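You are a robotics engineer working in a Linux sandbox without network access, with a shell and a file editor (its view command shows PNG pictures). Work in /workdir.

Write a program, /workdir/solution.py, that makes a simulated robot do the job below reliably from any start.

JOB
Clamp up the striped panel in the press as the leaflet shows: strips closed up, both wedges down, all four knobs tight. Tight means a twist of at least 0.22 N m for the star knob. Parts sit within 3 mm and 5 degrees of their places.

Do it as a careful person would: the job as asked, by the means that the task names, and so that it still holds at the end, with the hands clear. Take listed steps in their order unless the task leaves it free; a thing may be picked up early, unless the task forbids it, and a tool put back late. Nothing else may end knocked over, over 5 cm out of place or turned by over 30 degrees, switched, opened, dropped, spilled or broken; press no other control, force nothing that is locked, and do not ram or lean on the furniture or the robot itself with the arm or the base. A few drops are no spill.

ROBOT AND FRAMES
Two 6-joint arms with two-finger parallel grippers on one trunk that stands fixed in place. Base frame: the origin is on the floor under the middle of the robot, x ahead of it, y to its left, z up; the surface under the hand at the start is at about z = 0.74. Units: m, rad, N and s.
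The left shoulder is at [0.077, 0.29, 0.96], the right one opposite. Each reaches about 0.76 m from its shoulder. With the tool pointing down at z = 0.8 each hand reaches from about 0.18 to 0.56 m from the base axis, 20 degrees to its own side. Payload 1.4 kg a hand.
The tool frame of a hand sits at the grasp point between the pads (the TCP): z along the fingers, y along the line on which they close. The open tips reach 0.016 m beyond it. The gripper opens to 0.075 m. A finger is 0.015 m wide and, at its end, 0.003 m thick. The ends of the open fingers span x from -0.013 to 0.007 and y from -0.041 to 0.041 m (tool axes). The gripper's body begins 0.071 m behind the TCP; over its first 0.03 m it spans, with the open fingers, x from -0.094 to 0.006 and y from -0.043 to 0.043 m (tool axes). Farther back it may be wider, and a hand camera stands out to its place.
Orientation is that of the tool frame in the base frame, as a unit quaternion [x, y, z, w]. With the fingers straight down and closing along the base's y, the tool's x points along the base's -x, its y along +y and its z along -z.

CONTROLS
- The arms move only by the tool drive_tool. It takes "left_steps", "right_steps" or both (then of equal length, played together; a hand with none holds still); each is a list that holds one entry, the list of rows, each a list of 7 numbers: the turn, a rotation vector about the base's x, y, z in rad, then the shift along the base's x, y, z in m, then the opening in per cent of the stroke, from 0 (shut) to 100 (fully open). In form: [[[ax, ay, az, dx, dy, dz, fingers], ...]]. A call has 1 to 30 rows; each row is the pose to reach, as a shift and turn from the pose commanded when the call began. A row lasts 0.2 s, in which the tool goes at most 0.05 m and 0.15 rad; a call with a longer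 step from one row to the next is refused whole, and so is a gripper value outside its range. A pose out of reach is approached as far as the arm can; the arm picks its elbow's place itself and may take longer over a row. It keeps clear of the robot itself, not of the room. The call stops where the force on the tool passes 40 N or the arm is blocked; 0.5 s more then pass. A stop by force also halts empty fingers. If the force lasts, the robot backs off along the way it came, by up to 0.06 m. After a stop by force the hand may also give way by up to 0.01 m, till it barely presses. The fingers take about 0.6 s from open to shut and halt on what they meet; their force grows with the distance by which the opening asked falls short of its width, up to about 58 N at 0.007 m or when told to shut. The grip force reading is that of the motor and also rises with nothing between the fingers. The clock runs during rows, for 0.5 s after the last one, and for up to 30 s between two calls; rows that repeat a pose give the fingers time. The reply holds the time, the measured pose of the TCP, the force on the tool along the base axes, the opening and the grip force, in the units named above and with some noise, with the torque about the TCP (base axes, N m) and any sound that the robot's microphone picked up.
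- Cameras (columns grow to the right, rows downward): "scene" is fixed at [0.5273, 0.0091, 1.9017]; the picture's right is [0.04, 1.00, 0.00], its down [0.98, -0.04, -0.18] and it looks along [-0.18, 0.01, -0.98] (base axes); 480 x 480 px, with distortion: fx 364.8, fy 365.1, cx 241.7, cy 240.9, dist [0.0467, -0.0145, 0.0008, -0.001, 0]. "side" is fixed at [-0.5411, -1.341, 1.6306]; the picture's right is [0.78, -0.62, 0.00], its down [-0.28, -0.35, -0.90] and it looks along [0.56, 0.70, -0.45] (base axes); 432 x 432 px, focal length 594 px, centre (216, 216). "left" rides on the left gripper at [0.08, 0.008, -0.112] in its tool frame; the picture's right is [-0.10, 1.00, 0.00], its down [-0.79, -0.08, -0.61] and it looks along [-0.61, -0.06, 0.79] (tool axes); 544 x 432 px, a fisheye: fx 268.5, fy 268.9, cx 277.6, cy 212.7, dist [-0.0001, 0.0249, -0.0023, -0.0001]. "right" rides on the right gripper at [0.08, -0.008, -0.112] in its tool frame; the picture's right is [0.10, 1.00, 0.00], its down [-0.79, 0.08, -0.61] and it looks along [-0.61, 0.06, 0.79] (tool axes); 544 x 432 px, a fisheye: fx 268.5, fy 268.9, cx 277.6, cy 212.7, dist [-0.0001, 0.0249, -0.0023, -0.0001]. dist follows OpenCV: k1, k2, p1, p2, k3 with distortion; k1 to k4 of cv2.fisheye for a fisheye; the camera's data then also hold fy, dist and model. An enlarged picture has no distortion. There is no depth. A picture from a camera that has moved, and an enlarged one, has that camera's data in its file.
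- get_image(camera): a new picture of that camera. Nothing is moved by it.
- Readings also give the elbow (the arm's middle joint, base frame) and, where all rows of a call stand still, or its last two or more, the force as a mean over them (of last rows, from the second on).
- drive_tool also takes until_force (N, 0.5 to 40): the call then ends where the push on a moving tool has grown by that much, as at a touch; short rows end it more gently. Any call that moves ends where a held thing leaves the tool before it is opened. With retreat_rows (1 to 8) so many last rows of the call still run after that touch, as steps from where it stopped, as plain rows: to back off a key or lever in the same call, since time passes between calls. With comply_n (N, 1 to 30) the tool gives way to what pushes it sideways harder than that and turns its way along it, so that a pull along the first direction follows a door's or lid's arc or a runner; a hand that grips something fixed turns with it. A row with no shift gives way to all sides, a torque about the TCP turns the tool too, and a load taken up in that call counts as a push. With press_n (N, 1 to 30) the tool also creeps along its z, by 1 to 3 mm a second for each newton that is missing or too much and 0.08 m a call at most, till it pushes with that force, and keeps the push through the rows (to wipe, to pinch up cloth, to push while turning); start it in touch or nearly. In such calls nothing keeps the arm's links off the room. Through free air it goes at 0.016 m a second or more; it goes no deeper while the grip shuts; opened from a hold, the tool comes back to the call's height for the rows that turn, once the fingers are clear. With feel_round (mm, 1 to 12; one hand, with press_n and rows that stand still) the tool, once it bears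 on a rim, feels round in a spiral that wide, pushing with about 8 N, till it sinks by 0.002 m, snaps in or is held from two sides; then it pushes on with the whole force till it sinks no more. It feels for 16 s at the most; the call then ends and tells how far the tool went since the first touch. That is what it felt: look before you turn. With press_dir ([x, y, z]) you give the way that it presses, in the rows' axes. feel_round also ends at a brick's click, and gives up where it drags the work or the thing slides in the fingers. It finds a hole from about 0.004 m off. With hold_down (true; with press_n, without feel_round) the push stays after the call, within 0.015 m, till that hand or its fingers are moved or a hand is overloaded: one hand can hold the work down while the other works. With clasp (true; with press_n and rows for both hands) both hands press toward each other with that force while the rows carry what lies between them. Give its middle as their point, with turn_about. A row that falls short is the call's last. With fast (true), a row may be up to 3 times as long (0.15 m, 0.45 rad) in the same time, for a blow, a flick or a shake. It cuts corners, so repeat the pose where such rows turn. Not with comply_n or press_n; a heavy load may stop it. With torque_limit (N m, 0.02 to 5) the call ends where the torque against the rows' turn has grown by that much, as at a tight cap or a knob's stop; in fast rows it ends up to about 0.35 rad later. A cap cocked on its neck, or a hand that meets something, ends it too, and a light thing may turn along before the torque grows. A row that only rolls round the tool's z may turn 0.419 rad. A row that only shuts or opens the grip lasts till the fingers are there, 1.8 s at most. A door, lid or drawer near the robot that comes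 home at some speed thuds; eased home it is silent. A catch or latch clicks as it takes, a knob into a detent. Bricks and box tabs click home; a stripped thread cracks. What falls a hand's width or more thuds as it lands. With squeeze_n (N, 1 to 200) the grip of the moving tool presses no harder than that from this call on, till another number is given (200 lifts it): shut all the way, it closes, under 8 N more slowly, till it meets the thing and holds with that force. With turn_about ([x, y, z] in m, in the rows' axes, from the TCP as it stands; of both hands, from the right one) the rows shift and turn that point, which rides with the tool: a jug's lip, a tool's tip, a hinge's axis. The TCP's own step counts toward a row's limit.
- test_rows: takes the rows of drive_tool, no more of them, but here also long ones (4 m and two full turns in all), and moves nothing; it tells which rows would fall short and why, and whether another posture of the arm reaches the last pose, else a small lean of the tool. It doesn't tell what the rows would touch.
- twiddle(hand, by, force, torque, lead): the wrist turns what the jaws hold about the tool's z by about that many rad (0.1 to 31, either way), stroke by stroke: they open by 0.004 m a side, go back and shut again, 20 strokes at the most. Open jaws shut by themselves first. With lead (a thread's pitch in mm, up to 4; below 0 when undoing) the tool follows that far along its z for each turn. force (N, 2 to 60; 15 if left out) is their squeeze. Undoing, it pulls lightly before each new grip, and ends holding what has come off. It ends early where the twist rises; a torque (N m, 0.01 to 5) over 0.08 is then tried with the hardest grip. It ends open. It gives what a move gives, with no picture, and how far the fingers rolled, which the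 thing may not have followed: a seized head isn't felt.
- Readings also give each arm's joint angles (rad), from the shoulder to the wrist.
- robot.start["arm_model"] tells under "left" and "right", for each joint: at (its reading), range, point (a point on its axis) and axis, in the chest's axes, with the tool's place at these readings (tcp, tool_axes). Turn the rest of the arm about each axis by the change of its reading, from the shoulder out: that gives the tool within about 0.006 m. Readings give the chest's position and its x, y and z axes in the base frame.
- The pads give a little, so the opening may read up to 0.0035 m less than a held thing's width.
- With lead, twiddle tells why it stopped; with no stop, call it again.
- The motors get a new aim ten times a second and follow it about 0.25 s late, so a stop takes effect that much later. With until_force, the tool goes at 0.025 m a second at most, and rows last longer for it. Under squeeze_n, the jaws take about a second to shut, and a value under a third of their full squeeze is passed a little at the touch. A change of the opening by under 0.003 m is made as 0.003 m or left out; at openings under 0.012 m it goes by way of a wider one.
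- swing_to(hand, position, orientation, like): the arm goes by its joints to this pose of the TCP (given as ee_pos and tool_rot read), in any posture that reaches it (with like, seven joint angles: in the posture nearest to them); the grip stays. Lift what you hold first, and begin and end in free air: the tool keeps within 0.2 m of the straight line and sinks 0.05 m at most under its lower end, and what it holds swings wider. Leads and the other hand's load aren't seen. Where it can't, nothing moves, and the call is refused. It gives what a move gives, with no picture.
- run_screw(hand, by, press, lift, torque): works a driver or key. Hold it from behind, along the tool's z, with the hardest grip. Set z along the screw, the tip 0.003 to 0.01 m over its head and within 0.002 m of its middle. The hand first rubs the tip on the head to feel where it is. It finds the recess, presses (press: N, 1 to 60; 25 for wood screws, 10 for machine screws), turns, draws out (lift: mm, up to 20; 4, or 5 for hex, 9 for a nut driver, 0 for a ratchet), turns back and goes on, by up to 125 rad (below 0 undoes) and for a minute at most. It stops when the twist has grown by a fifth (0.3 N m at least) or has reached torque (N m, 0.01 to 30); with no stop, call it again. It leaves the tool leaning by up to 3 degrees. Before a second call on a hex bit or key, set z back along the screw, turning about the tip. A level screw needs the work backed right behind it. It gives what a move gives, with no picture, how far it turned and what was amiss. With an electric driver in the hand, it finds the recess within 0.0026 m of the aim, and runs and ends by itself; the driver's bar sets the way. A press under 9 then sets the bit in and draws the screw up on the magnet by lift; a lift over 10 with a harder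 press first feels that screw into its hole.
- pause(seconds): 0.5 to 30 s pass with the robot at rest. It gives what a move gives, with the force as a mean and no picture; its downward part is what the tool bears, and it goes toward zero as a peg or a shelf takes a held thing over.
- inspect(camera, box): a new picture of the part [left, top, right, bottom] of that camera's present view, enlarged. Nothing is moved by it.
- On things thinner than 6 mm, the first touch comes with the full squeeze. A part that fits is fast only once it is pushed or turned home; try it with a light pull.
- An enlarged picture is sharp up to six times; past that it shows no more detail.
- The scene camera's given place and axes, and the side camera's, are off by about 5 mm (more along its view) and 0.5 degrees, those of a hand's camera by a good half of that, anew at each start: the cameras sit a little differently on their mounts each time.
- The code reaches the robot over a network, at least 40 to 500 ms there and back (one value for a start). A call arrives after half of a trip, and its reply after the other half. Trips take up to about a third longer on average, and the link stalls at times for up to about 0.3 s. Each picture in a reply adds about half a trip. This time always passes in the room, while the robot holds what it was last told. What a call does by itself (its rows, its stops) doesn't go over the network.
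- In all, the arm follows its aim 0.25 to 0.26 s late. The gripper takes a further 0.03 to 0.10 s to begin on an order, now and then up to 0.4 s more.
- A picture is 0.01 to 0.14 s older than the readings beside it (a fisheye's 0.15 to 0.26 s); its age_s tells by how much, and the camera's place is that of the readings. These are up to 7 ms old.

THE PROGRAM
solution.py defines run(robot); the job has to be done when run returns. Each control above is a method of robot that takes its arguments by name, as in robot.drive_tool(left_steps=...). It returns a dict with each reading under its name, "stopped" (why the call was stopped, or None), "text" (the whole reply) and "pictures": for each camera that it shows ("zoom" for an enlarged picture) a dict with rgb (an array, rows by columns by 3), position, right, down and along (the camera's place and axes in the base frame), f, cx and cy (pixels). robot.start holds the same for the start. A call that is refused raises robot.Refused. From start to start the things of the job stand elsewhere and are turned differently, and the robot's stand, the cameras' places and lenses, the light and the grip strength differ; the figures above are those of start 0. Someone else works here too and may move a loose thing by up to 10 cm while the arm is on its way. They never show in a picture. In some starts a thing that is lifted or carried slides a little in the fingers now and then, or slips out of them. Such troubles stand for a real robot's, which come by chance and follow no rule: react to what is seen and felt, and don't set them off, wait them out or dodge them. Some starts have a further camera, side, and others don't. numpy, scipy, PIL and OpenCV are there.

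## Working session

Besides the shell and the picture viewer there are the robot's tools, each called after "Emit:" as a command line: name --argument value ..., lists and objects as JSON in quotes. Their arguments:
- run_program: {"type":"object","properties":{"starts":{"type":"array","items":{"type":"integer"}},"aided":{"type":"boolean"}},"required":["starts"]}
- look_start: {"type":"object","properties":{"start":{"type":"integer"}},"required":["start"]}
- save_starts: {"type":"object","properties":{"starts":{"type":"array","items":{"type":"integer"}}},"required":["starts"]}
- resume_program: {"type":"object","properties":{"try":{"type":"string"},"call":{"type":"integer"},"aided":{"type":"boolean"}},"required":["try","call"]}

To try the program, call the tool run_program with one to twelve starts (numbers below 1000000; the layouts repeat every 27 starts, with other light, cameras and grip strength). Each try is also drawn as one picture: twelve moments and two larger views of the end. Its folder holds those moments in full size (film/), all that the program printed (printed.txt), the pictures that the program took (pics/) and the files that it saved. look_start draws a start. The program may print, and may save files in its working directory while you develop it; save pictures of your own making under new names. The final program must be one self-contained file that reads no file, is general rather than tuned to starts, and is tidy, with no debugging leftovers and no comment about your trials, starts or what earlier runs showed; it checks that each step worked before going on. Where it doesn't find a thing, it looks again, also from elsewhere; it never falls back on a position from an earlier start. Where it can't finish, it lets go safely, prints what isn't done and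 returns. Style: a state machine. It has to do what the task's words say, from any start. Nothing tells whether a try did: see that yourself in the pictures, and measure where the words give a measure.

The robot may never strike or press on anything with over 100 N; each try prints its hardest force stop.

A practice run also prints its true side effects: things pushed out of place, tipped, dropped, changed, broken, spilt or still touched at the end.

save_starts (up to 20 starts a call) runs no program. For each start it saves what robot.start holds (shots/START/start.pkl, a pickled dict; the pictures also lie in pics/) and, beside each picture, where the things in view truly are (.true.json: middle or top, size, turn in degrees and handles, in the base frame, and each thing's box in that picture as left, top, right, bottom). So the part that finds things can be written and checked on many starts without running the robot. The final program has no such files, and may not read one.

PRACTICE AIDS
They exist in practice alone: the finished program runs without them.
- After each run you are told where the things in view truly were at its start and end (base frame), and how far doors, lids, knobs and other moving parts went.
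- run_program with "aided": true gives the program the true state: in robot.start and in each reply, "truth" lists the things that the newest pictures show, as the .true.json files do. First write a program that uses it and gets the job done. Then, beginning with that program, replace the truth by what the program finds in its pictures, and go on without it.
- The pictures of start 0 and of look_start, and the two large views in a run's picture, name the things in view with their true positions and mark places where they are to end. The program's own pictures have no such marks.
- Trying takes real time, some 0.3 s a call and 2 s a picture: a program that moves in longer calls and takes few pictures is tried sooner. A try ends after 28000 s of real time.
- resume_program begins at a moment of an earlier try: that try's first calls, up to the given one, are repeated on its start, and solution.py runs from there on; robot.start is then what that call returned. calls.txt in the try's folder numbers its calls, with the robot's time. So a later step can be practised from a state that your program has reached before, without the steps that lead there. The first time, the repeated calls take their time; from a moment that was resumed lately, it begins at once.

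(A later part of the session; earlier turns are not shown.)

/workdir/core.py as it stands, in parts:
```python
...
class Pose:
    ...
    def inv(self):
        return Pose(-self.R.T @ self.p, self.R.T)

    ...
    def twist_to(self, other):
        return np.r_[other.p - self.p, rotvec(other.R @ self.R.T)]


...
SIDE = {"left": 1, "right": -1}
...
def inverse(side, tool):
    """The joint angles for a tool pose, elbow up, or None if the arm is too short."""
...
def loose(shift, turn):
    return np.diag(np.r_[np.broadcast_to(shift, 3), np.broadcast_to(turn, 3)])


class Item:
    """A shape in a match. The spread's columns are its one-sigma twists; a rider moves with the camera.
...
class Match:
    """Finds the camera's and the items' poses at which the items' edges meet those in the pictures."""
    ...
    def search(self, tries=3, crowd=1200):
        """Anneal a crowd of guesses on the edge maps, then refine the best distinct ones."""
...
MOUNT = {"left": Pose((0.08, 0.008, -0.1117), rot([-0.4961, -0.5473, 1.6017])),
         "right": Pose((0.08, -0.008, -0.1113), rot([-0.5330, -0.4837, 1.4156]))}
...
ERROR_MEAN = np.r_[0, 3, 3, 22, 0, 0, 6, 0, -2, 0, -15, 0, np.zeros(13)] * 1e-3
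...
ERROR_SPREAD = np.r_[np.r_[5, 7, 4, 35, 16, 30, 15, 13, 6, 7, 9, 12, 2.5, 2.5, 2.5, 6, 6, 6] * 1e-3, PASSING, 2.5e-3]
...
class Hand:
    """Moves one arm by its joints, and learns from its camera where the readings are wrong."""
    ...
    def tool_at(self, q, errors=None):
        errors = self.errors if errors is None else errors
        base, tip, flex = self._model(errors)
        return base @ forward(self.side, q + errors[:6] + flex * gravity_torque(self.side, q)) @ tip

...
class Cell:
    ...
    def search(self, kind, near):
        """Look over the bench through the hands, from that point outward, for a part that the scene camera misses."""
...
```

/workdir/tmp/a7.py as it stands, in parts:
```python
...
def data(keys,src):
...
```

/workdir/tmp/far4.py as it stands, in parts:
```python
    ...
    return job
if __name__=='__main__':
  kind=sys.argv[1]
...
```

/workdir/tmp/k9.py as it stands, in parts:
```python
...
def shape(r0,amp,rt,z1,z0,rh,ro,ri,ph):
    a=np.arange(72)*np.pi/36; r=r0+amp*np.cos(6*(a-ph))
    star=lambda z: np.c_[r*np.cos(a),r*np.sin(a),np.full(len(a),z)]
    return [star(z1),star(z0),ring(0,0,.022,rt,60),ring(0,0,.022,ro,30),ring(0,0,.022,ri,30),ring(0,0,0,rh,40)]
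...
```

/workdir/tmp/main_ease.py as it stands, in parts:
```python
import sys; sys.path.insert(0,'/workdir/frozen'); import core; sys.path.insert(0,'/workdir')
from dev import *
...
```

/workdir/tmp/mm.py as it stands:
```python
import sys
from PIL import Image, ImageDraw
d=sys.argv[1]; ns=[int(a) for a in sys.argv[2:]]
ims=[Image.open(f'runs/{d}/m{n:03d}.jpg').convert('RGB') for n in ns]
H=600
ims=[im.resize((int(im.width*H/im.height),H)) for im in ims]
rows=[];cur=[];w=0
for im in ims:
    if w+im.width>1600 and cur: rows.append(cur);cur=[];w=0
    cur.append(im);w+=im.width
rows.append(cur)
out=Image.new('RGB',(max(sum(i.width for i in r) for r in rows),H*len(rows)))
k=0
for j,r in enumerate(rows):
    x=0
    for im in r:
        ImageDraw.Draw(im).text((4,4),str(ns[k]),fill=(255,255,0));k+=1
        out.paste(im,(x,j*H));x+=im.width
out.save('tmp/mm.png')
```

View /workdir/tmp/mm.png

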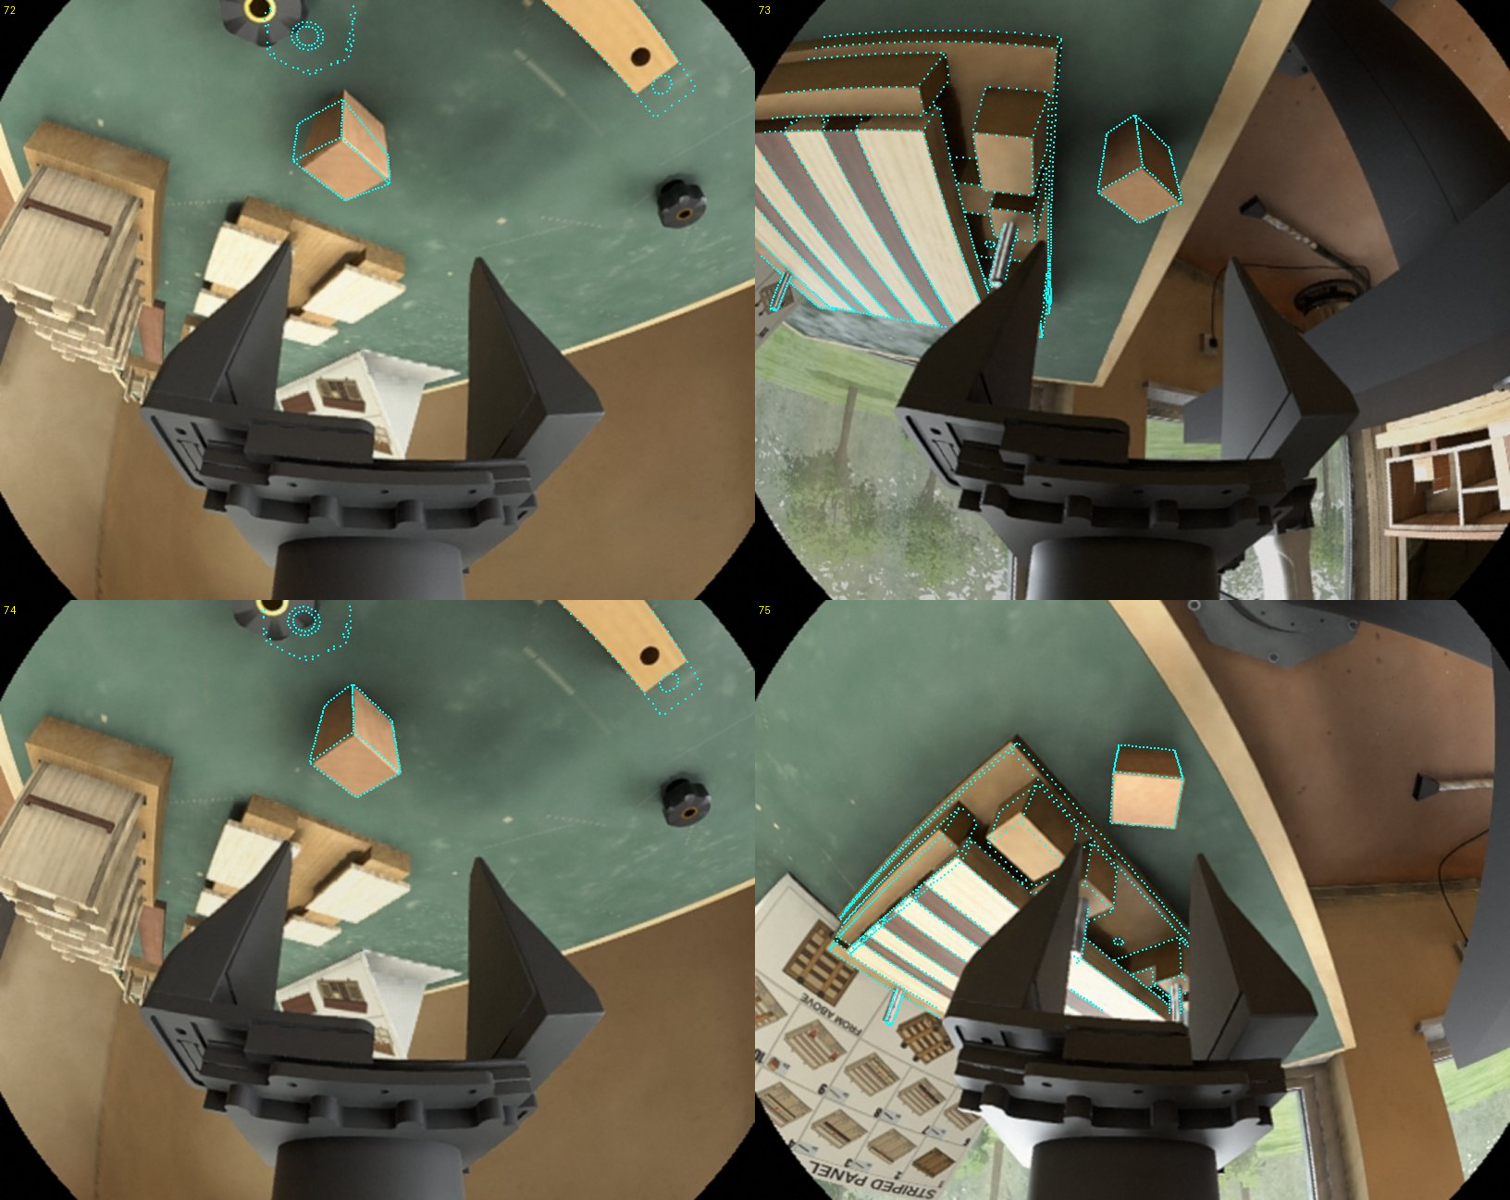

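```bash
cd /workdir; grep -E "^look right|^  pic|^fingers|^STATE" runs/085_start470/notes.txt | awk '/^look right/{l=$0; getline; print $2, substr(l,12,110); next} /^STATE|^fingers/{print}' | grep -v "^STATE [LC][AL][YO]" | head -70; cat tmp/offslack.py | head -40
```

```text
STATE SURVEY 0 0.0
STATE CALIBRATE 11 2.8
fingers 0.9689
STATE CALIBRATE 21 40.7
fingers 0.8795
4 agree 0.937 cam [  0.7  -22.11  -1.85 -70.75  49.12  30.61] [('press', 1190, 0.96, 0.0), ('wide walnut', 119, 
5 agree 0.9282 cam [10.61  5.05  2.44 -6.12  5.82 -3.57] [('press', 1040, 0.93, 0.0), ('wedge', 81, 0.88, 0.69)]
31 agree 0.5798 cam [ 5.52  1.77 -2.47  8.42 -2.4   5.1 ] [('press', 419, 0.41, 0.0), ('wide walnut', 170, 0.49, 
STATE RECOVER 151 248.0
STATE SURVEY 154 250.8
STATE RECOVER 243 392.3
STATE SURVEY 246 395.7
STATE SET_WEDGE 352 536.7
72 agree 0.3741 cam [ 0.21 -0.35  0.77  0.67 -2.2  -0.48] [('bar', 56, 0.52, 0.24), ('knob', 91, 0.11, 0.04), ('w
STATE RECOVER 357 549.8
STATE SURVEY 360 553.3
STATE SET_WEDGE 371 559.2
73 agree 0.9259 cam [ 1.81 -1.54  0.91 -4.13  5.24  0.34] [('press', 538, 0.87, 0.0), ('wide ash', 69, 0.96, 0.96
74 agree 0.6039 cam [ 1.27 -1.14  0.64 -1.68 -2.49 -0.15] [('bar', 54, 0.52, 0.24), ('wedge', 147, 0.9, 0.74), ('
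75 agree 0.5518 cam [ 2.64  0.78  1.63  0.31 -2.29  0.4 ] [('press', 638, 0.29, 0.0), ('wide ash', 53, 0.88, 0.3)
76 agree 0.558 cam [ 0.   -0.22 -0.57 -0.57  3.38 -1.59] [('press', 514, 0.3, 0.0), ('wide ash', 55, 0.9, 0.35), 
77 agree 0.415 cam [-1.82  1.07 -0.41  3.18  3.46 -0.09] [('press', 626, 0.22, 0.0), ('wide ash', 69, 0.5, 0.45),
78 agree 0.3864 cam [ 2.    3.45 -0.53  4.27  1.84  0.44] [('press', 633, 0.37, 0.0), ('wide ash', 73, 0.07, 0.12
STATE RECOVER 399 623.4
79 agree 0.4809 cam [-2.33  2.7   0.78  1.07  4.54 -1.34] [('press', 444, 0.44, 0.0), ('wide ash', 89, 0.41, 0.34
STATE SURVEY 409 634.2
STATE SET_WEDGE 420 641.1
80 agree 0.658 cam [ 0.76  1.37  1.78  7.69 -1.81  0.2 ] [('press', 705, 0.6, 0.0), ('wide ash', 84, 0.89, 0.72),
81 agree 0.5047 cam [ 0.03  0.01  0.18  0.76 -0.2  -0.13] [('bar', 59, 0.07, 0.04), ('wedge', 147, 0.95, 0.83), (
82 agree 0.4267 cam [-1.03  0.57 -1.63 -5.63  3.38  2.4 ] [('press', 487, 0.26, 0.0), ('wide ash', 90, 0.39, 0.27
STATE RECOVER 429 677.0
STATE SURVEY 432 679.0
STATE SET_WEDGE 443 685.8
83 agree 0.6662 cam [0.17 1.45 1.07 3.2  0.3  0.74] [('press', 716, 0.63, 0.0), ('wide ash', 84, 0.91, 0.59), ('n
84 agree 0.5181 cam [-0.02 -0.02  0.02  0.45 -0.04 -0.05] [('bar', 59, 0.07, 0.04), ('knob', 93, 0.08, 0.05), ('w
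85 agree 0.3348 cam [ 0.73 -0.87 -0.77  0.82  0.13 -0.05] [('press', 485, 0.25, 0.0), ('wide ash', 90, 0.09, 0.07
STATE RECOVER 452 726.6
STATE SURVEY 455 728.6
STATE SET_WEDGE 466 735.5
86 agree 0.7194 cam [ 0.66  1.42  0.93  0.76 -0.18 -0.  ] [('press', 716, 0.64, 0.0), ('wide ash', 84, 0.95, 0.87
87 agree 0.5031 cam [ 0.02 -0.05  0.11  0.3  -0.04 -0.07] [('bar', 57, 0.05, 0.05), ('knob', 92, 0.11, 0.07), ('w
88 agree 0.5772 cam [ 2.35  0.67  1.69  6.97 -1.86 -1.84] [('press', 499, 0.47, 0.0), ('wide ash', 90, 0.77, 0.56
STATE RECOVER 476 778.0
STATE SURVEY 479 779.9
STATE SET_WEDGE 490 786.8
89 agree 0.6867 cam [-0.46  1.47  0.68  0.45 -0.08  3.22] [('press', 712, 0.61, 0.0), ('wide ash', 85, 0.94, 0.62
90 agree 0.52 cam [-0.18 -0.08 -0.1   0.03  0.31  0.08] [('bar', 57, 0.09, 0.06), ('knob', 90, 0.1, 0.07), ('wedg
91 agree 0.6105 cam [ 2.14  0.78  1.13  3.6  -0.47 -0.73] [('press', 523, 0.5, 0.0), ('wide ash', 94, 0.87, 0.69)
92 agree 0.6381 cam [ 0.72  0.11 -0.67  0.19  1.58 -1.72] [('press', 473, 0.51, 0.0), ('wide ash', 93, 0.92, 0.74
93 agree 0.304 cam [-0.21  0.39  0.13  2.33 -0.26 -0.46] [('press', 698, 0.15, 0.0), ('wide ash', 76, 0.06, 0.04)
94 agree 0.3215 cam [-0.65  0.29  0.06  2.48  0.62  1.11] [('press', 653, 0.2, 0.0), ('wide ash', 71, 0.1, 0.14),
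STATE RECOVER 515 843.5
95 agree 0.6449 cam [ 1.91 -1.15  1.36  3.17 -0.67 -5.68] [('press', 472, 0.55, 0.0), ('wide ash', 95, 0.85, 0.77
STATE SURVEY 525 854.6
STATE SET_WEDGE 536 861.3
96 agree 0.7041 cam [-0.75  1.32 -0.06 -0.17  0.7   1.88] [('press', 741, 0.6, 0.0), ('wide ash', 86, 0.95, 0.86)
97 agree 0.5046 cam [-0.04  0.06 -0.09 -0.26  0.27 -0.05] [('bar', 58, 0.05, 0.06), ('knob', 94, 0.1, 0.05), ('we
98 agree 0.6456 cam [ 1.42  1.09  0.77  2.56 -0.15 -0.67] [('press', 538, 0.53, 0.0), ('wide ash', 93, 0.92, 0.7)
STATE RECOVER 545 905.6
STATE SURVEY 548 907.2
STATE SEARCH 559 914.0
99 agree 0.8916 cam [ 0.94  0.04  0.02 -0.46 -1.31 -0.81] [('bar', 74, 0.89, 0.73), ('bar', 45, 0.89, 0.79)]
100 agree 0.7233 cam [ 0.03 -0.16 -0.39 -1.57  0.1   0.28] [('bar', 154, 0.96, 0.77), ('bar', 118, 0.97, 0.8), ('k
STATE SET_WEDGE 575 975.5
101 agree 0.6206 cam [-0.9   1.43  0.58 -1.09  1.31  3.1 ] [('press', 742, 0.59, 0.0), ('wide ash', 85, 0.95, 0.97
102 agree 0.5153 cam [ 0.75 -0.39  0.21 -0.65 -0.32 -0.09] [('bar', 54, 0.06, 0.02), ('knob', 90, 0.1, 0.09), ('we
103 agree 0.6223 cam [ 1.66  1.17  0.2   2.63 -0.72  0.17] [('press', 520, 0.54, 0.0), ('wide ash', 93, 0.91, 0.66
104 agree 0.6451 cam [ 0.93 -0.01 -0.47 -0.12  1.57 -1.65] [('press', 481, 0.55, 0.0), ('wide ash', 94, 0.92, 0.74
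105 agree 0.6371 cam [ 2.27  1.29  0.06  4.95 -1.48 -2.3 ] [('press', 663, 0.31, 0.0), ('wide ash', 77, 0.86, 0.07
106 agree 0.6123 cam [ 0.48 -0.03 -0.19  1.22 -0.28 -0.43] [('press', 643, 0.25, 0.0), ('wide ash', 72, 0.87, 0.23
import sys,glob,os; sys.path.insert(0,'/workdir')
from dev import *
import core
d=sys.argv[1]; a,b=int(sys.argv[2]),int(sys.argv[3]); s=int(d.split('start')[-1])%27
pp=pickle.load(open('/workdir/tmp/presspos.pkl','rb'))[s]
press=Pose.flat(.415+.05*round((pp[0]-.415)/.05),-.07+.05*round((pp[1]+.07)/.05),BENCH)
num=lambda f:int(os.path.basename(f).split('_')[0])
def V(f):
    j=json.load(open(f.replace('.png','.json'))); j['rgb']=np.array(Image.open(f).convert('RGB')); 
    if 'dist' not in j and 'zoom' not in f:
        j0=json.load(open(f'runs/{d}/pics/000_'+f.split('_')[-1].replace('.png','.json'))); j={**j0,**j}
    return View(j)
for f in sorted([f for f in glob.glob(f'runs/{d}/pics/*.png') if a<=num(f)<=b and ('left' in f or 'right' in f)],key=num):
    name=f.split('_')[-1][:-4]; v=V(f); z=f'runs/{d}/pics/{num(f)+1:03d}_zoom.png'
    views=[v]+([V(z)] if os.path.exists(z) else [])
    cam=v.given; loc=press.inv(cam.p)
    if abs(loc[1])>0.2 or loc[0]>0.1: continue
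    best=None
    for rep in range(3):
        strips=[Item(SHAPES[k],press@Pose.flat(STRIP_X[i]-0.002,0,RUNNER_TOP,w*np.pi/2),lying(0.002,0.01)) for i,(k,_,w) in enumerate(PANEL)]
        tool=cam@MOUNT[name].inv
        items=[Item(SHAPES['press'],press)]+strips+[Item(hand_shape(0.032),tool,rides=True,measured=False)]
        m=Match(views,cam,loose(0.012,0.035),items).search(4,2400)
        if best is None or m.agree>best[0].agree: best=(m,strips)
    m,strips=best
    def sl(i):
        e=press.inv(strips[i].pose(np.outer([-1,1],SLOT_Y*X))); return (STRIP_X[i]-e[np.argsort(e[:,1]),0])*1e3
    print(num(f),name,'agree %.2f'%m.agree,'tool',press.inv((m.camera@MOUNT[name].inv).p)*1e3,'slack6',sl(6),'5',sl(5),'4',sl(4),'seen',round(strips[6].seen),round(strips[6].agree,2),flush=True)
```

```bash
cd /workdir; sed -n 1,110p src/e_survey.py
```

```text
# ---------------------------------------------------------------- surveying the bench

WEIGHT = {"wide ash": 1.0, "narrow ash": 0.65, "wide walnut": 0.8, "narrow walnut": 0.6, "bar": 1.0, "wedge": 0.2, "knob": 0.2}
COUNT = {"wide ash": 2, "narrow ash": 2, "wide walnut": 1, "narrow walnut": 2, "bar": 2, "wedge": 2, "knob": 4}
CELL = 0.002
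# Each wood against the mat, in logarithms: its brightness, its red over green and its green over blue.
WOODS = {"ash": (0.84, 0.22, 0.06), "walnut": (0.03, 0.40, 0.04), "bar": (0.53, 0.36, 0.25)}


# The tilts toward +x, each after a spin, at which a small part comes to rest when it topples.
TOPPLED = {"wedge": [(np.pi / 2, 0), (1.416, np.pi), (np.pi / 2, np.pi / 2), (np.pi / 2, -np.pi / 2), (np.pi, 0)],
           "knob": [(np.pi / 4, np.pi / 6), (np.pi / 2, np.pi / 6), (np.pi, np.pi / 6)]}


def grounded(shape, R):
    """The pose with that turn in which the shape lies on z = 0, centred over the origin."""
    return Pose(-(R @ shape.middle) * [1, 1, 0] - (shape.skin @ R[2]).min() * Z, R)


def rests(kind):
    """The ways in which a part can lie: as it should, and then toppled or, if it is long, on its edge."""
    turns = [rot(tilt * Y) @ rot(spin * Z) for tilt, spin in TOPPLED[kind]] if kind in TOPPLED else [rot(np.pi / 2 * X)]
    return [Pose()] + [grounded(SHAPES[kind], R) for R in turns]


RESTS = {kind: rests(kind) for kind in WEIGHT}


def all_round(place, rests, turns=8):
    """Poses on the level place for each of the rests, turned every way."""
    return [Pose.flat(*place, 2 * np.pi * k / turns) @ rest for rest in rests for k in range(turns)]


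class Thing:
    def __init__(self, kind, pose, shape=None):
        self.kind, self.pose, self.shape, self.weight = kind, pose, shape or SHAPES[kind], WEIGHT.get(kind, 0)
        self.sighted = self.examined = self.settled = False
        self.turn_known, self.misses, self.taken_from = kind not in ("wide ash", "wedge"), 0, None
        self.stud, self.turned, self.twist, self.drag = None, 0.0, 0.0, []

    @property
    def doubt(self):
        """How far off its pose may be; less once a hand's camera has sighted it."""
        return lying(0.001, 0.0003 / self.shape.radius + 0.003) * (1 if self.sighted else 2.5) if self.weight else FIXED

    @property
    def middle(self):
        return self.pose(self.shape.middle)

    @property
    def rest(self):
        """How the thing lies: its pose in a level frame under it."""
        return min(RESTS[self.kind], key=lambda rest: (self.pose @ rest.inv).tilt)

    @property
    def toppled(self):
        return self.rest.tilt > 0

    @property
    def place(self):
        return (self.pose @ self.rest.inv).p

    @property
    def off_bench(self):
        return self.place[2] > BENCH + 0.006

    def holds(self, points):
        return np.any([depth_in(self.pose.inv(points), solid) > 0 for solid in self.shape.solids], 0)

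    def gap(self, shape, pose, beyond):
        """How near another shape at that pose comes to this thing."""
        return gap_between(self.shape, shape, self.pose.inv @ pose, beyond)


def grid(reach_x, reach_y, step):
    return np.array([[x, y, 0] for x in np.arange(-reach_x, reach_x, step) for y in np.arange(-reach_y, reach_y, step)])


def sweep(view, camera, shape, poses, shifts):
    """The one of the poses, with the one of the shifts, at which the shape's edges best meet those in the picture."""
    best = (-1, None)
    for pose in poses:
        eye = pose.inv(camera.p)
        P, T = shape.edges(eye)
        keep = np.flatnonzero(~shape.hides(P, eye))
        keep = keep[::len(keep) // 150 + 1]
        C = camera.inv(pose(P[keep]))
        tangent = np.einsum("nij,nj->ni", view.gradient(C), T[keep] @ pose.R.T @ camera.R)
        facing = np.round(np.arctan2(tangent[:, 0], -tangent[:, 1]) * 8 / np.pi).astype(int) % 8
        uv = np.round(view.pixels(C + (shifts @ camera.R)[:, None])).astype(int).clip(0, view.size - 1)
        score = np.exp(-view.edge_maps[facing, uv[..., 1], uv[..., 0]] ** 2 / 3).mean(1)
        best = max(best, (score.max(), pose.shifted(shifts[score.argmax()])), key=lambda e: e[0])
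    return best[1]


def prism(outline, height):
    """An upright solid on the bench over the outline."""
    foot = outline * [1, 1, 0] + BENCH * Z
    return Shape(curves=[line_samples(a + height * Z, b + height * Z, 0.01) for a, b in zip(foot, np.roll(foot, 1, 0))],
                 solids=[np.r_[foot, foot + height * Z]])


def blur(image, sigma):
    return cv2.GaussianBlur(np.float32(image), (0, 0), sigma)


class Plan:
    """The scene camera's pictures, redrawn from straight above at one height and sorted by colour against the mat."""
```

```bash
cd /workdir; cat > tmp/pressagree.py <<'E'
import re,glob,sys,collections
import numpy as np
for run in sys.argv[1:]:
  for d in sorted(glob.glob(f'runs/{run}_start*')):
    try: L=open(d+'/notes.txt').read().split('\n')
    except: continue
    v=[];state=''
    for i,l in enumerate(L):
        if l.startswith('STATE'): state=l.split()[1]
        m=re.match(r"look (\w+) agree .*\('press', (\d+), ([\d.]+)",l)
        if m and int(m[2])>100:
            pic=L[i+1].split()[-1] if L[i+1].startswith('  pic') else '?'
            v.append((float(m[3]),int(m[2]),m[1][0],pic,state))
    if not v: continue
    a=np.array([x[0] for x in v])
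    print(d[5:],len(a),'pct',np.percentile(a,[5,25,50]).round(2),'low:',[(x[3],x[2],x[0],x[1]) for x in v if x[0]<0.6][:10])
E
python tmp/pressagree.py 085 084 083 082 081 079 078 077 076 075 074 | cut -c1-260
```

```text
085_start459 97 pct [0.72 0.8  0.82] low: [('91', 'l', 0.39, 682)]
085_start462 108 pct [0.83 0.87 0.89] low: []
085_start464 96 pct [0.77 0.85 0.88] low: []
085_start465 113 pct [0.85 0.87 0.89] low: [('113', 'r', 0.55, 722)]
085_start467 101 pct [0.81 0.85 0.89] low: []
085_start468 91 pct [0.76 0.82 0.86] low: []
085_start470 113 pct [0.28 0.37 0.74] low: [('31', 'r', 0.41, 419), ('32', 'l', 0.52, 359), ('33', 'l', 0.5, 340), ('75', 'r', 0.29, 638), ('76', 'r', 0.3, 514), ('77', 'r', 0.22, 626), ('78', 'r', 0.37, 633), ('79', 'r', 0.44, 444), ('82', 'r', 0.26, 487), ('
085_start473 110 pct [0.77 0.83 0.86] low: []
085_start475 108 pct [0.72 0.85 0.88] low: [('16', 'l', 0.58, 132)]
085_start478 82 pct [0.82 0.9  0.92] low: []
084_start461 7 pct [0.86 0.86 0.87] low: []
083_start467 11 pct [0.94 0.95 0.96] low: []
082_start464 17 pct [0.74 0.78 0.81] low: []
081_start464 16 pct [0.73 0.76 0.78] low: []
079_start456 138 pct [0.85 0.89 0.91] low: []
079_start457 130 pct [0.75 0.86 0.89] low: []
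079_start458 149 pct [0.73 0.84 0.89] low: []
079_start459 145 pct [0.62 0.75 0.81] low: [('111', 'l', 0.55, 706), ('126', 'r', 0.52, 116), ('162', 'l', 0.59, 306), ('164', 'l', 0.52, 571), ('173', 'l', 0.53, 570)]
079_start460 148 pct [0.76 0.84 0.87] low: [('104', 'r', 0.23, 684), ('153', 'r', 0.45, 369), ('178', 'l', 0.47, 586)]
079_start461 136 pct [0.82 0.87 0.9 ] low: []
079_start462 132 pct [0.78 0.85 0.87] low: []
079_start463 127 pct [0.75 0.84 0.87] low: [('71', 'r', 0.57, 346), ('90', 'r', 0.45, 683)]
079_start464 133 pct [0.78 0.82 0.86] low: []
079_start465 147 pct [0.81 0.86 0.89] low: [('167', 'l', 0.42, 516), ('176', 'l', 0.45, 508)]
079_start466 129 pct [0.78 0.85 0.88] low: [('74', 'r', 0.59, 648)]
079_start467 138 pct [0.78 0.84 0.87] low: []
078_start441 5 pct [0.86 0.86 0.87] low: []
077_start441 121 pct [0.74 0.84 0.86] low: []
076_start441 3 pct [0.87 0.88 0.9 ] low: []
075_start441 8 pct [0.61 0.82 0.88] low: [('43', 'r', 0.51, 123)]
```

```bash
cd /workdir; python tmp/mm.py 085_start470 4 5 31 32; grep -vE 'guess|^move|still|^CALL|twist|^SITS' runs/085_start470/notes.txt | grep -B12 -A14 "  pic 31$" | cut -c1-250
```

```text
strip 2 short 9.6527 slack [ 9.15 10.9 ] [7.82 8.91]
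look left agree 0.8666 cam [ 0.23  0.33  0.25 -0.22 -0.04  0.17] [('press', 568, 0.84, 0.0), ('wide walnut', 146, 0.65, 0.62), ('narrow walnut', 106, 0.87, 0.71), ('bar', 59, 0.98, 0.92), ('narrow ash', 188, 0.96, 0.78), ('wide ash', 94, 0.94, 0.76),
  pic 30
strip 2 short 10.0235 slack [ 9.17 10.73] [8.19 9.14]
STATE LAY_STRIP 146 233.1
FETCH wide walnut right lean 0.93  cost 0 0 [ 0.45 -0.18  0.74] 0.0 direct
  retry wide walnut 0.4253 0.1706
  on edge? wide walnut 0.4928 0.2612
   -> 0.4928 0.2612 0.0
   leaning -> 0.4928 0.2612 0.0
   aslant -> 0.4928 0.2612 [ 0.85 -6.18  0.    0.    0.   -0.76]
look right agree 0.5798 cam [ 5.52  1.77 -2.47  8.42 -2.4   5.1 ] [('press', 419, 0.41, 0.0), ('wide walnut', 170, 0.49, 0.26), ('narrow walnut', 106, 0.99, 1.0), ('bar', 131, 0.84, 0.09), ('bar', 168, 0.64, 0.34), ('narrow ash', 121, 0.84, 0.38), ('
  pic 31
pick wide walnut seen off [ 0.85 -6.18  0.    0.    0.   -0.76] 0.38
TROUBLE a wide walnut has been moved
STATE RECOVER 151 248.0
STATE SURVEY 154 250.8
SURVEY [('press', 0), ('leaflet', 0), ('wide walnut', 1.8), ('bar', 1.7), ('wide ash', 1.7), ('bar', 1.7), ('narrow walnut', 1.6), ('narrow ash', 1.6), ('knob', 1.7), ('knob', 1.6), ('wedge', 1.9), ('wedge', 1.9), ('knob', 1.5), ('knob', 1.3), ('stra
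MISSING [] 
STATE LAY_STRIP 167 259.1
FETCH wide walnut left lean 0.93  cost 0.1226 0 [ 0.45 -0.18  0.74] 0.0 direct
  on edge? wide walnut 0.6051 0.4156
   -> 0.6051 0.4156 0.0
   leaning -> 0.6051 0.4156 0.0
   aslant -> 0.6051 0.4156 [-0.16  1.24  0.    0.    0.   -5.28]
look left agree 0.6949 cam [ 0.59 -0.99 -0.65  4.01 -4.86 -0.98] [('press', 359, 0.52, 0.0), ('narrow walnut', 105, 0.94, 0.43), ('narrow ash', 112, 0.94, 0.78), ('wide walnut', 172, 0.61, 0.42), ('bar', 145, 0.87, 0.83), ('bar', 181, 0.8, 0.61), ('n
  pic 32
```

View /workdir/tmp/mm.png

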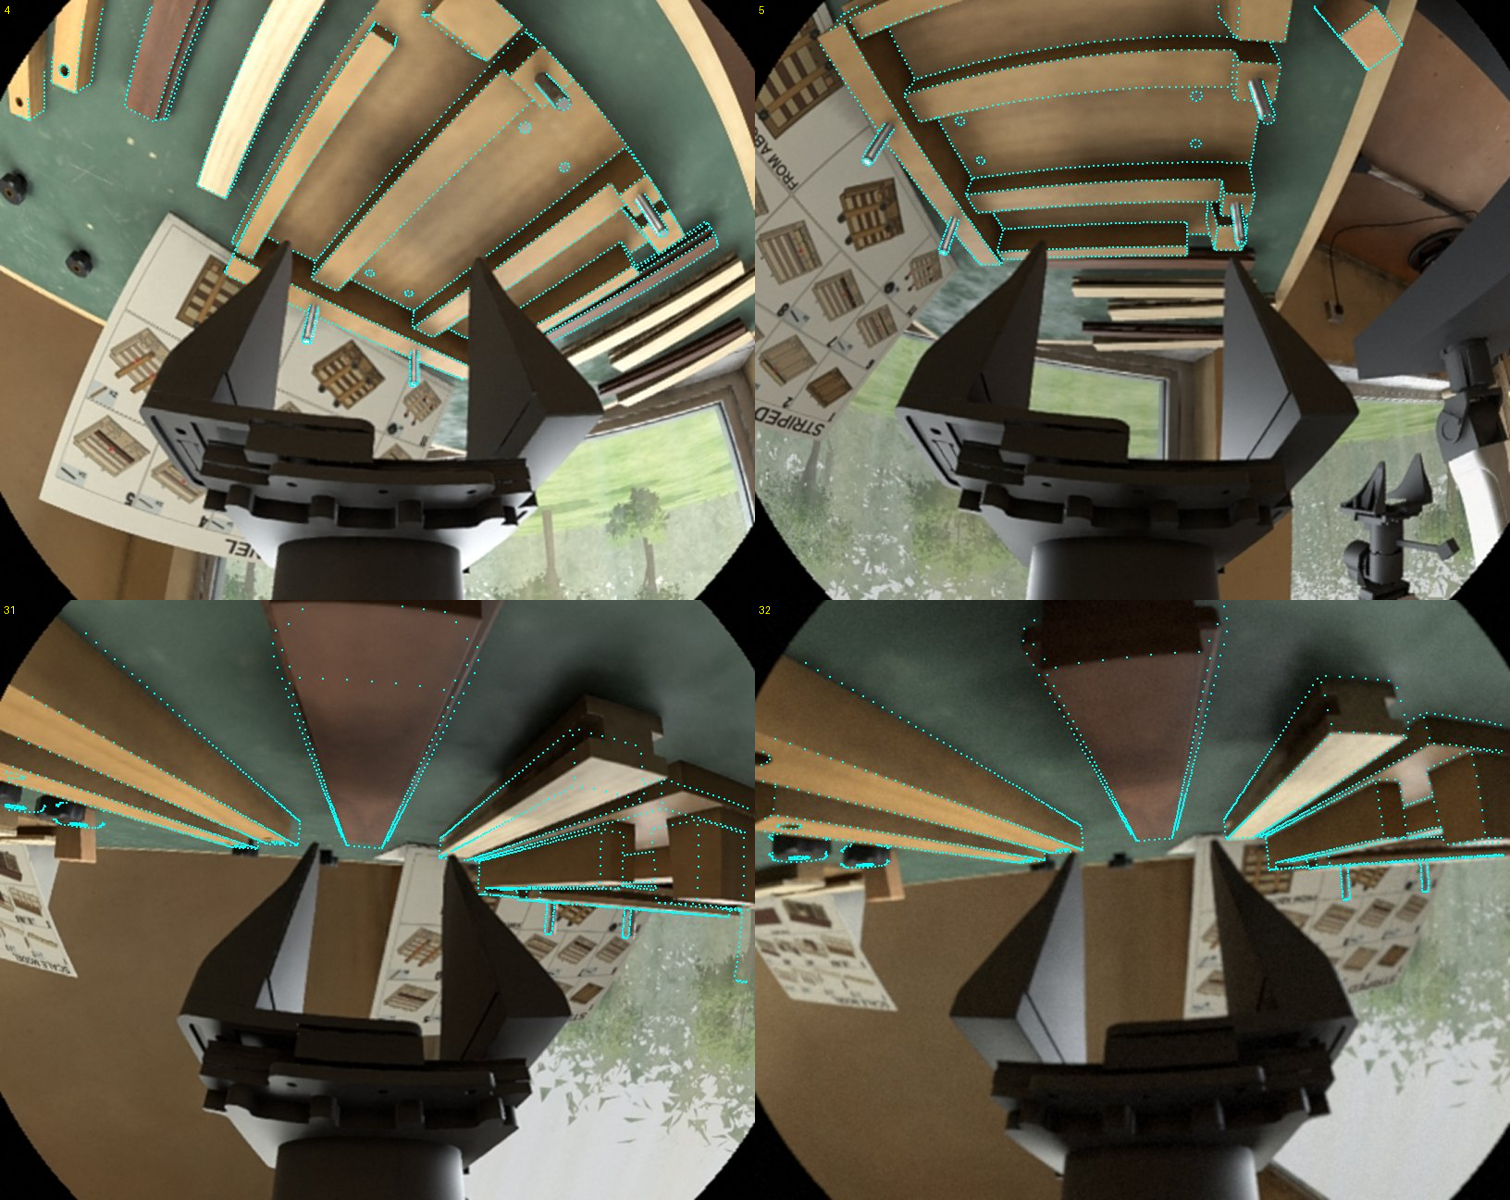

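```bash
cd /workdir; cat > tmp/reloc.py <<'E'
import sys,time; sys.path.insert(0,'/workdir'); sys.path.insert(0,'/workdir/frozen')
import pickle, numpy as np
import core
from core import *
sys.modules['__main__'].__dict__.update(core.__dict__)
core.note=lambda *a:None
def load(d,n): return pickle.load(open(f'runs/{d}/m{n:03d}.pkl','rb'))
d=sys.argv[1]
for n in map(int,sys.argv[2:]):
    m=load(d,n)
    press=[i for i in m.items if len(i.shape.studs)==4][0]
    sig=np.linalg.norm(m.spread,axis=1)*1e3
    print(n,'was agree %.2f press %.2f (%d)'%(m.agree,press.agree,press.seen),'sigma',sig,'cam',m.start.twist_to(m.camera)*1e3)
    for extra in (loose(0.003,0.008),loose(0.005,0.015)):
      for only in (0,1):
        t=time.time()
        items=[Item(i.shape,i.start,i.spread,i.rides,i.measured and (not only or i is press)) for i in m.items]
        k=Match(m.views,m.start,np.c_[m.spread,extra],items).search()
        p=items[m.items.index(press)]
        print('    extra %.3f only %d agree %.2f press %.2f'%(extra[0,0],only,k.agree,p.agree),'cam',m.start.twist_to(k.camera)*1e3,'%.1fs'%(time.time()-t))
E
python tmp/reloc.py 085_start470 31 32 33 75 76 77 78 82 85; python tmp/reloc.py 085_start459 91;  python tmp/reloc.py 085_start465 113; python tmp/reloc.py 085_start475 16
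```

```text
31 was agree 0.58 press 0.41 (418) sigma [2.9  1.87 2.05 6.69 3.86 4.2 ] cam [ 5.52  1.77 -2.47  8.42 -2.4   5.1 ]
    extra 0.003 only 0 agree 0.71 press 0.48 cam [ 8.49  6.23 -0.22 14.05 -0.37  3.37] 0.4s
    extra 0.003 only 1 agree 0.83 press 0.83 cam [20.24  6.69  0.74  3.76 -0.82  1.57] 0.2s
    extra 0.005 only 0 agree 0.71 press 0.49 cam [ 8.24  5.78 -0.87 14.3  -2.48  3.4 ] 0.4s
    extra 0.005 only 1 agree 0.84 press 0.84 cam [20.62  7.35  0.93  1.27 -0.68  0.83] 0.2s
32 was agree 0.69 press 0.52 (359) sigma [0.8  0.63 0.73 2.13 2.01 1.8 ] cam [ 0.59 -0.99 -0.65  4.01 -4.86 -0.98]
    extra 0.003 only 0 agree 0.72 press 0.56 cam [-0.47 -2.07 -0.11  3.92 -3.92 -1.33] 0.4s
    extra 0.003 only 1 agree 0.69 press 0.69 cam [ 1.67  1.44 -0.46 -1.45 -0.14 -6.28] 0.2s
    extra 0.005 only 0 agree 0.71 press 0.66 cam [-2.45 -2.65 -0.59  5.41 -4.82 -4.09] 0.4s
    extra 0.005 only 1 agree 0.63 press 0.63 cam [ -0.14   0.42   0.93 -15.8   -7.62  -6.72] 0.2s
33 was agree 0.66 press 0.50 (339) sigma [0.47 0.5  0.4  1.27 1.35 1.53] cam [-0.09  0.29 -0.7   0.85  1.71 -0.64]
    extra 0.003 only 0 agree 0.69 press 0.49 cam [-0.44  0.67 -0.23  2.29  5.5  -3.33] 0.4s
    extra 0.003 only 1 agree 0.67 press 0.67 cam [ 0.19  1.67 -1.04  2.02  8.92 -4.29] 0.1s
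    extra 0.005 only 0 agree 0.69 press 0.50 cam [-0.46  0.7  -0.21  2.31  5.63 -3.52] 0.4s
    extra 0.005 only 1 agree 0.70 press 0.70 cam [ 2.36  3.29 -0.61  1.41 11.26 -4.89] 0.2s
75 was agree 0.55 press 0.29 (637) sigma [0.76 0.8  0.69 2.44 2.38 2.09] cam [ 2.64  0.78  1.63  0.31 -2.29  0.4 ]
    extra 0.003 only 0 agree 0.93 press 0.90 cam [ 7.4   5.45  0.52 -0.89  0.47  1.18] 0.5s
    extra 0.003 only 1 agree 0.90 press 0.90 cam [ 7.3   5.36  0.52 -0.37  0.18  1.04] 0.2s
    extra 0.005 only 0 agree 0.93 press 0.90 cam [ 7.46  5.54  0.61 -1.32  0.79  1.12] 0.4s
    extra 0.005 only 1 agree 0.90 press 0.90 cam [ 7.4   5.46  0.72 -1.07  0.8   1.1 ] 0.2s
76 was agree 0.56 press 0.30 (513) sigma [0.51 0.57 0.54 1.93 1.71 1.7 ] cam [ 0.   -0.22 -0.57 -0.57  3.38 -1.59]
    extra 0.003 only 0 agree 0.91 press 0.92 cam [ 5.41  5.31 -3.13  0.13  4.   -0.22] 0.4s
    extra 0.003 only 1 agree 0.91 press 0.91 cam [ 5.54  5.32 -2.86 -0.36  4.99 -0.08] 0.2s
    extra 0.005 only 0 agree 0.91 press 0.91 cam [ 5.44  5.33 -3.13  0.06  4.08 -0.22] 0.4s
    extra 0.005 only 1 agree 0.92 press 0.92 cam [ 5.62  5.34 -2.83 -0.36  5.4  -0.03] 0.2s
77 was agree 0.41 press 0.22 (625) sigma [0.82 0.75 0.65 2.54 2.56 2.01] cam [-1.82  1.07 -0.41  3.18  3.46 -0.09]
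    extra 0.003 only 0 agree 0.92 press 0.91 cam [15.73  2.69  0.38  2.68  2.82 -8.92] 0.5s
    extra 0.003 only 1 agree 0.90 press 0.90 cam [15.45  2.93  0.45  1.33  1.15 -8.74] 0.2s
    extra 0.005 only 0 agree 0.92 press 0.91 cam [15.78  2.7   0.42  2.71  3.14 -9.03] 0.5s
    extra 0.005 only 1 agree 0.90 press 0.90 cam [15.55  2.95  0.52  1.27  1.73 -8.82] 0.2s
78 was agree 0.39 press 0.37 (632) sigma [0.81 0.75 0.65 2.53 2.55 2.01] cam [ 2.    3.45 -0.53  4.27  1.84  0.44]
    extra 0.003 only 0 agree 0.90 press 0.89 cam [14.5   4.11 -0.45  2.65  3.66 -2.1 ] 0.5s
    extra 0.003 only 1 agree 0.90 press 0.90 cam [14.26  4.34 -0.35  1.23  2.24 -2.14] 0.2s
    extra 0.005 only 0 agree 0.90 press 0.89 cam [14.55  4.11 -0.42  2.67  3.98 -2.14] 0.5s
    extra 0.005 only 1 agree 0.90 press 0.90 cam [14.34  4.36 -0.3   1.13  2.7  -2.17] 0.2s
82 was agree 0.43 press 0.26 (486) sigma [0.69 0.66 0.6  2.16 2.2  1.92] cam [-1.03  0.57 -1.63 -5.63  3.38  2.4 ]
    extra 0.003 only 0 agree 0.92 press 0.96 cam [14.26  4.91 -0.37 -5.71 -0.33  1.97] 0.4s
    extra 0.003 only 1 agree 0.95 press 0.95 cam [14.22  4.84 -1.03 -3.74 -1.58  2.11] 0.2s
    extra 0.005 only 0 agree 0.92 press 0.96 cam [14.35  4.88 -0.35 -5.68 -0.01  2.17] 0.5s
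    extra 0.005 only 1 agree 0.96 press 0.96 cam [14.46  4.76 -0.93 -3.64 -0.7   2.76] 0.1s
85 was agree 0.33 press 0.25 (484) sigma [0.68 0.65 0.59 2.11 2.17 1.9 ] cam [ 0.73 -0.87 -0.77  0.82  0.13 -0.05]
    extra 0.003 only 0 agree 0.93 press 0.95 cam [13.96  5.3  -1.12 -5.1  -1.58  1.38] 0.4s
    extra 0.003 only 1 agree 0.95 press 0.95 cam [13.82  5.28 -1.45 -4.35 -3.19  1.28] 0.2s
    extra 0.005 only 0 agree 0.93 press 0.95 cam [14.09  5.26 -1.09 -5.03 -1.18  1.73] 0.4s
    extra 0.005 only 1 agree 0.96 press 0.96 cam [14.05  5.19 -1.38 -4.12 -2.42  2.01] 0.2s
91 was agree 0.65 press 0.39 (682) sigma [0.61 0.57 0.55 1.84 1.86 1.75] cam [ 0.72 -0.9   0.21 -0.52 -0.8   2.91]
    extra 0.003 only 0 agree 0.84 press 0.77 cam [ 0.31  2.26 -0.19 -0.78 -1.72  4.77] 0.5s
    extra 0.003 only 1 agree 0.78 press 0.78 cam [ 0.37  2.5  -0.21 -1.84 -1.56  4.77] 0.2s
    extra 0.005 only 0 agree 0.84 press 0.77 cam [ 0.35  2.35 -0.25 -1.23 -1.47  4.81] 0.4s
    extra 0.005 only 1 agree 0.78 press 0.78 cam [ 0.34  2.62 -0.36 -2.58 -1.57  4.89] 0.2s
113 was agree 0.79 press 0.55 (722) sigma [0.27 0.29 0.3  0.95 1.07 0.92] cam [-1.33  0.66 -0.47  1.07  2.    2.5 ]
    extra 0.003 only 0 agree 0.90 press 0.88 cam [-1.16  1.65 -0.78  1.    1.88  4.12] 0.5s
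    extra 0.003 only 1 agree 0.87 press 0.87 cam [-1.12  1.81 -0.82  0.39  2.01  3.48] 0.2s
    extra 0.005 only 0 agree 0.90 press 0.87 cam [-1.16  1.65 -0.78  1.01  1.88  4.13] 0.6s
    extra 0.005 only 1 agree 0.87 press 0.87 cam [-1.12  1.81 -0.82  0.39  1.99  3.5 ] 0.2s
16 was agree 0.75 press 0.58 (131) sigma [0.62 0.61 0.38 1.25 1.65 1.66] cam [ 0.    0.15 -0.26 -0.05  0.15  0.08]
    extra 0.003 only 0 agree 0.77 press 0.63 cam [ 0.23  0.38 -0.28 -0.06  1.37  0.36] 0.2s
    extra 0.003 only 1 agree 0.72 press 0.72 cam [ 0.05  1.18 -1.13  2.   -0.46 -0.3 ] 0.1s
    extra 0.005 only 0 agree 0.76 press 0.62 cam [ 0.26  0.42 -0.27 -0.19  1.48  0.31] 0.2s
    extra 0.005 only 1 agree 0.73 press 0.73 cam [-0.21  2.55 -1.29  2.63 -2.48 -1.94] 0.1s
```

```bash
cd /workdir; cat src/b_kin.py | sed -n 1,70p; cat > tmp/batchcal.py <<'E'
import sys,time,re,json; sys.path.insert(0,'/workdir'); sys.path.insert(0,'/workdir/frozen')
import pickle, numpy as np
import core
from core import *
from scipy.optimize import least_squares
sys.modules['__main__'].__dict__.update(core.__dict__)
core.note=lambda *a:None
d,name=sys.argv[1:3]; top=int(sys.argv[3]) if len(sys.argv)>3 else 999
L=open(f'runs/{d}/notes.txt').read().split('\n')
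ns=[int(L[i+1].split()[-1]) for i,l in enumerate(L) if l.startswith('look '+name) and (m:=re.search(r"\('press', (\d+)",l)) and int(m[1])>300]
side=SIDE[name]; data=[]
j=json.load(open(f'runs/{d}/pics/000_{name}.json'))
NOM={"left":(np.array([0.08,0.008,-0.112]),[-0.10,1.0,0.0],[-0.79,-0.08,-0.61],[-0.61,-0.06,0.79])}
for n in ns:
    if n>top: break
    m=pickle.load(open(f'runs/{d}/m{n:03d}.pkl','rb'))
    press=[i for i in m.items if len(i.shape.studs)==4][0]
    items=[Item(i.shape,i.start,i.spread,i.rides,i.measured and i is press) for i in m.items]
    k=Match(m.views,m.start,np.c_[m.spread,loose(0.005,0.012)],items).search()
    p=items[m.items.index(press)]
    fingers=m.items[-1]
    mount=fingers.start.inv@m.start
    told=m.views[0].given@MOUNT[name].inv
    q=inverse(side,told)
    if p.agree>0.75 and q is not None: data.append((n,q,k.camera,mount))
h=Hand.__new__(Hand); h.side=side
def res(z):
    e=ERROR_MEAN+z*ERROR_SPREAD; e[18:24]=0
    return np.array([(h.tool_at(q,e)@mount).twist_to(cam) for n,q,cam,mount in data])
W=np.r_[[1e3]*3,[300]*3]
r=least_squares(lambda z:np.r_[(res(z)*W).ravel(),z],np.zeros(25))
print('mount',MOUNT[name].twist_to(data[0][3])*1e3)
print('z',r.x); 
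for (n,q,*_),e in zip(data,res(r.x)): print(n,e*1e3,q)
E
python tmp/batchcal.py 085_start470 right 92
```

```text
# ---------------------------------------------------------------- kinematics

SIDE = {"left": 1, "right": -1}
SHOULDER_X, SHOULDER_Y, SHOULDER_Z, SHOULDER_OUT = 0.06, 0.30, 0.96, 0.02
UPPER_ARM, FOREARM, WRIST, HAND = 0.264, np.array([0.245, 0, 0.06]), 0.074, np.array([0.1664, 0, -0.044])
FLANGE_TO_TOOL = np.array([[0, 0, 1.0], [0, 1, 0], [-1, 0, 0]])
JOINT_LOW = np.array([-2.4, -1.4, 0.42, -1.48, 0.10, -2.0])
JOINT_HIGH = np.array([2.4, 2.0, 2.9, 1.48, 3.04, 2.0])


def shoulder(side):
    return np.array([SHOULDER_X, side * SHOULDER_Y, SHOULDER_Z])


def bearing(side, point):
    """The heading from the shoulder to the point."""
    return np.arctan2(*(point - shoulder(side))[1::-1])


def chain(side, q):
    """The tool's pose, and a point on and the axis of each of the six joints."""
    R1 = rot(-side * q[0] * Z)
    R2 = R1 @ rot(q[1] * Y)
    R3 = R2 @ rot((q[2] - np.pi / 2) * Y)
    R4 = R3 @ rot(q[3] * Y)
    R5 = R4 @ rot(side * (q[4] - np.pi / 2) * Z)
    R6 = R5 @ rot(-side * q[5] * X)
    points = np.cumsum([shoulder(side), R1[:, 0] * SHOULDER_OUT, R2[:, 2] * UPPER_ARM, R3 @ FOREARM, R4[:, 0] * WRIST, 0 * X], 0)
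    axes = np.array([-side * Z, R1[:, 1], R1[:, 1], R1[:, 1], side * R4[:, 2], -side * R5[:, 0]])
    return Pose(points[5] + R6 @ HAND, R6 @ FLANGE_TO_TOOL), points, axes


def forward(side, q):
    return chain(side, q)[0]


def jacobian(side, q):
    tool, points, axes = chain(side, q)
    return np.r_[np.cross(axes, tool.p - points).T, axes.T]


def inverse(side, tool):
    """The joint angles for a tool pose, elbow up, or None if the arm is too short."""
    flange = tool.R @ FLANGE_TO_TOOL.T
    wrist = tool.p - flange @ HAND - shoulder(side)
    swing = np.arctan2(wrist[1], wrist[0])
    R1 = rot(swing * Z)
    pointing = R1.T @ flange[:, 0]
    pitch, sway = np.arctan2(-pointing[2], pointing[0]), np.arcsin(np.clip(pointing[1], -1, 1))
    out = np.hypot(wrist[0], wrist[1]) - SHOULDER_OUT - WRIST * np.cos(pitch)
    up = wrist[2] + WRIST * np.sin(pitch)
    forearm = np.linalg.norm(FOREARM)
    cosine = (out * out + up * up - UPPER_ARM ** 2 - forearm ** 2) / (2 * UPPER_ARM * forearm)
    if abs(cosine) > 1:
        return None
    bend = np.arccos(cosine)
    q2 = np.arctan2(out, up) - np.arctan2(forearm * np.sin(bend), UPPER_ARM + forearm * cosine)
    q3 = bend + np.arctan2(FOREARM[2], FOREARM[0])
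    roll = (R1 @ rot(pitch * Y) @ rot(sway * Z)).T @ flange
    return np.array([-side * swing, q2, q3, pitch - q2 - q3 + np.pi / 2, np.pi / 2 + side * sway,
                     -side * np.arctan2(roll[2, 1], roll[1, 1])])


def joint_room(q):
    """How far the posture is from the nearest joint limit; negative beyond it."""
    return -1.0 if q is None else min((q - JOINT_LOW).min(), (JOINT_HIGH - q).min())
mount [-0.56  1.32 -2.26  1.82 -1.48 -0.21]
z [ 0.25  0.02 -4.65  2.52  1.49 -0.78  1.39 -0.52 -0.16 -1.29  1.2   0.59  1.09 -0.05  0.42 -0.53  0.4  -0.15  0.    0.    0.    0.    0.    0.    0.69]
4 [-9.44 -7.33 -4.34  3.03 -1.85  1.19] [0.64 1.06 0.54 1.21 1.61 0.14]
5 [ 0.53 -0.49 -0.55 -0.68  1.33 -2.43] [ 0.68  0.74  1.06  0.88  1.25 -0.64]
31 [-0.86  0.11  2.06 -5.07 -1.47 -3.81] [ 0.53  0.35  2.6  -0.76  1.97  0.39]
73 [ 0.34 -0.32  0.51 -1.75  1.23 -1.3 ] [ 0.77  0.36  1.98  0.42  1.18 -0.85]
75 [ 1.8  -0.11  0.52  1.2  -0.4   0.13] [ 0.86  0.57  1.66  0.63  1.53 -0.01]
76 [ 1.57  1.46 -1.92  0.92  3.46  6.52] [ 0.86  0.58  1.72  0.59  1.54 -0.01]
77 [ 1.46 -1.56  0.52  3.2   0.25 -0.81] [0.65 0.79 1.2  0.94 1.63 0.69]
78 [0.2  0.27 0.03 3.25 1.73 3.23] [0.65 0.79 1.24 0.89 1.63 0.69]
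79 [ 0.66  0.24  0.95 -2.93 -0.05 -4.27] [0.36 0.77 1.44 0.7  1.59 0.4 ]
80 [ 0.68  0.78  0.73 -0.85  0.66 -1.69] [ 0.35  0.49  1.8   0.33  1.36 -0.36]
82 [ 0.58  0.27  0.26  0.65 -0.27  0.55] [0.38 0.77 1.35 0.77 1.6  0.41]
83 [ 0.6   0.85  0.54 -0.38  0.2  -0.89] [ 0.35  0.49  1.8   0.33  1.36 -0.36]
85 [ 0.25  0.83  0.23 -0.23 -1.57  0.55] [0.37 0.76 1.36 0.76 1.6  0.4 ]
86 [ 0.74  0.56  0.51 -0.2   0.25 -1.83] [ 0.35  0.49  1.8   0.34  1.37 -0.37]
88 [ 0.71  0.11  0.4   0.68 -0.52 -0.03] [0.37 0.76 1.36 0.76 1.6  0.4 ]
89 [ 0.29  1.38  0.54 -0.63 -0.32 -0.91] [ 0.35  0.49  1.81  0.31  1.37 -0.37]
91 [ 0.56  0.43 -0.01  0.84 -0.4   1.03] [0.37 0.76 1.36 0.77 1.61 0.41]
92 [-0.57  2.47 -0.98 -2.77  2.3   0.97] [0.37 0.76 1.43 0.71 1.61 0.41]
```

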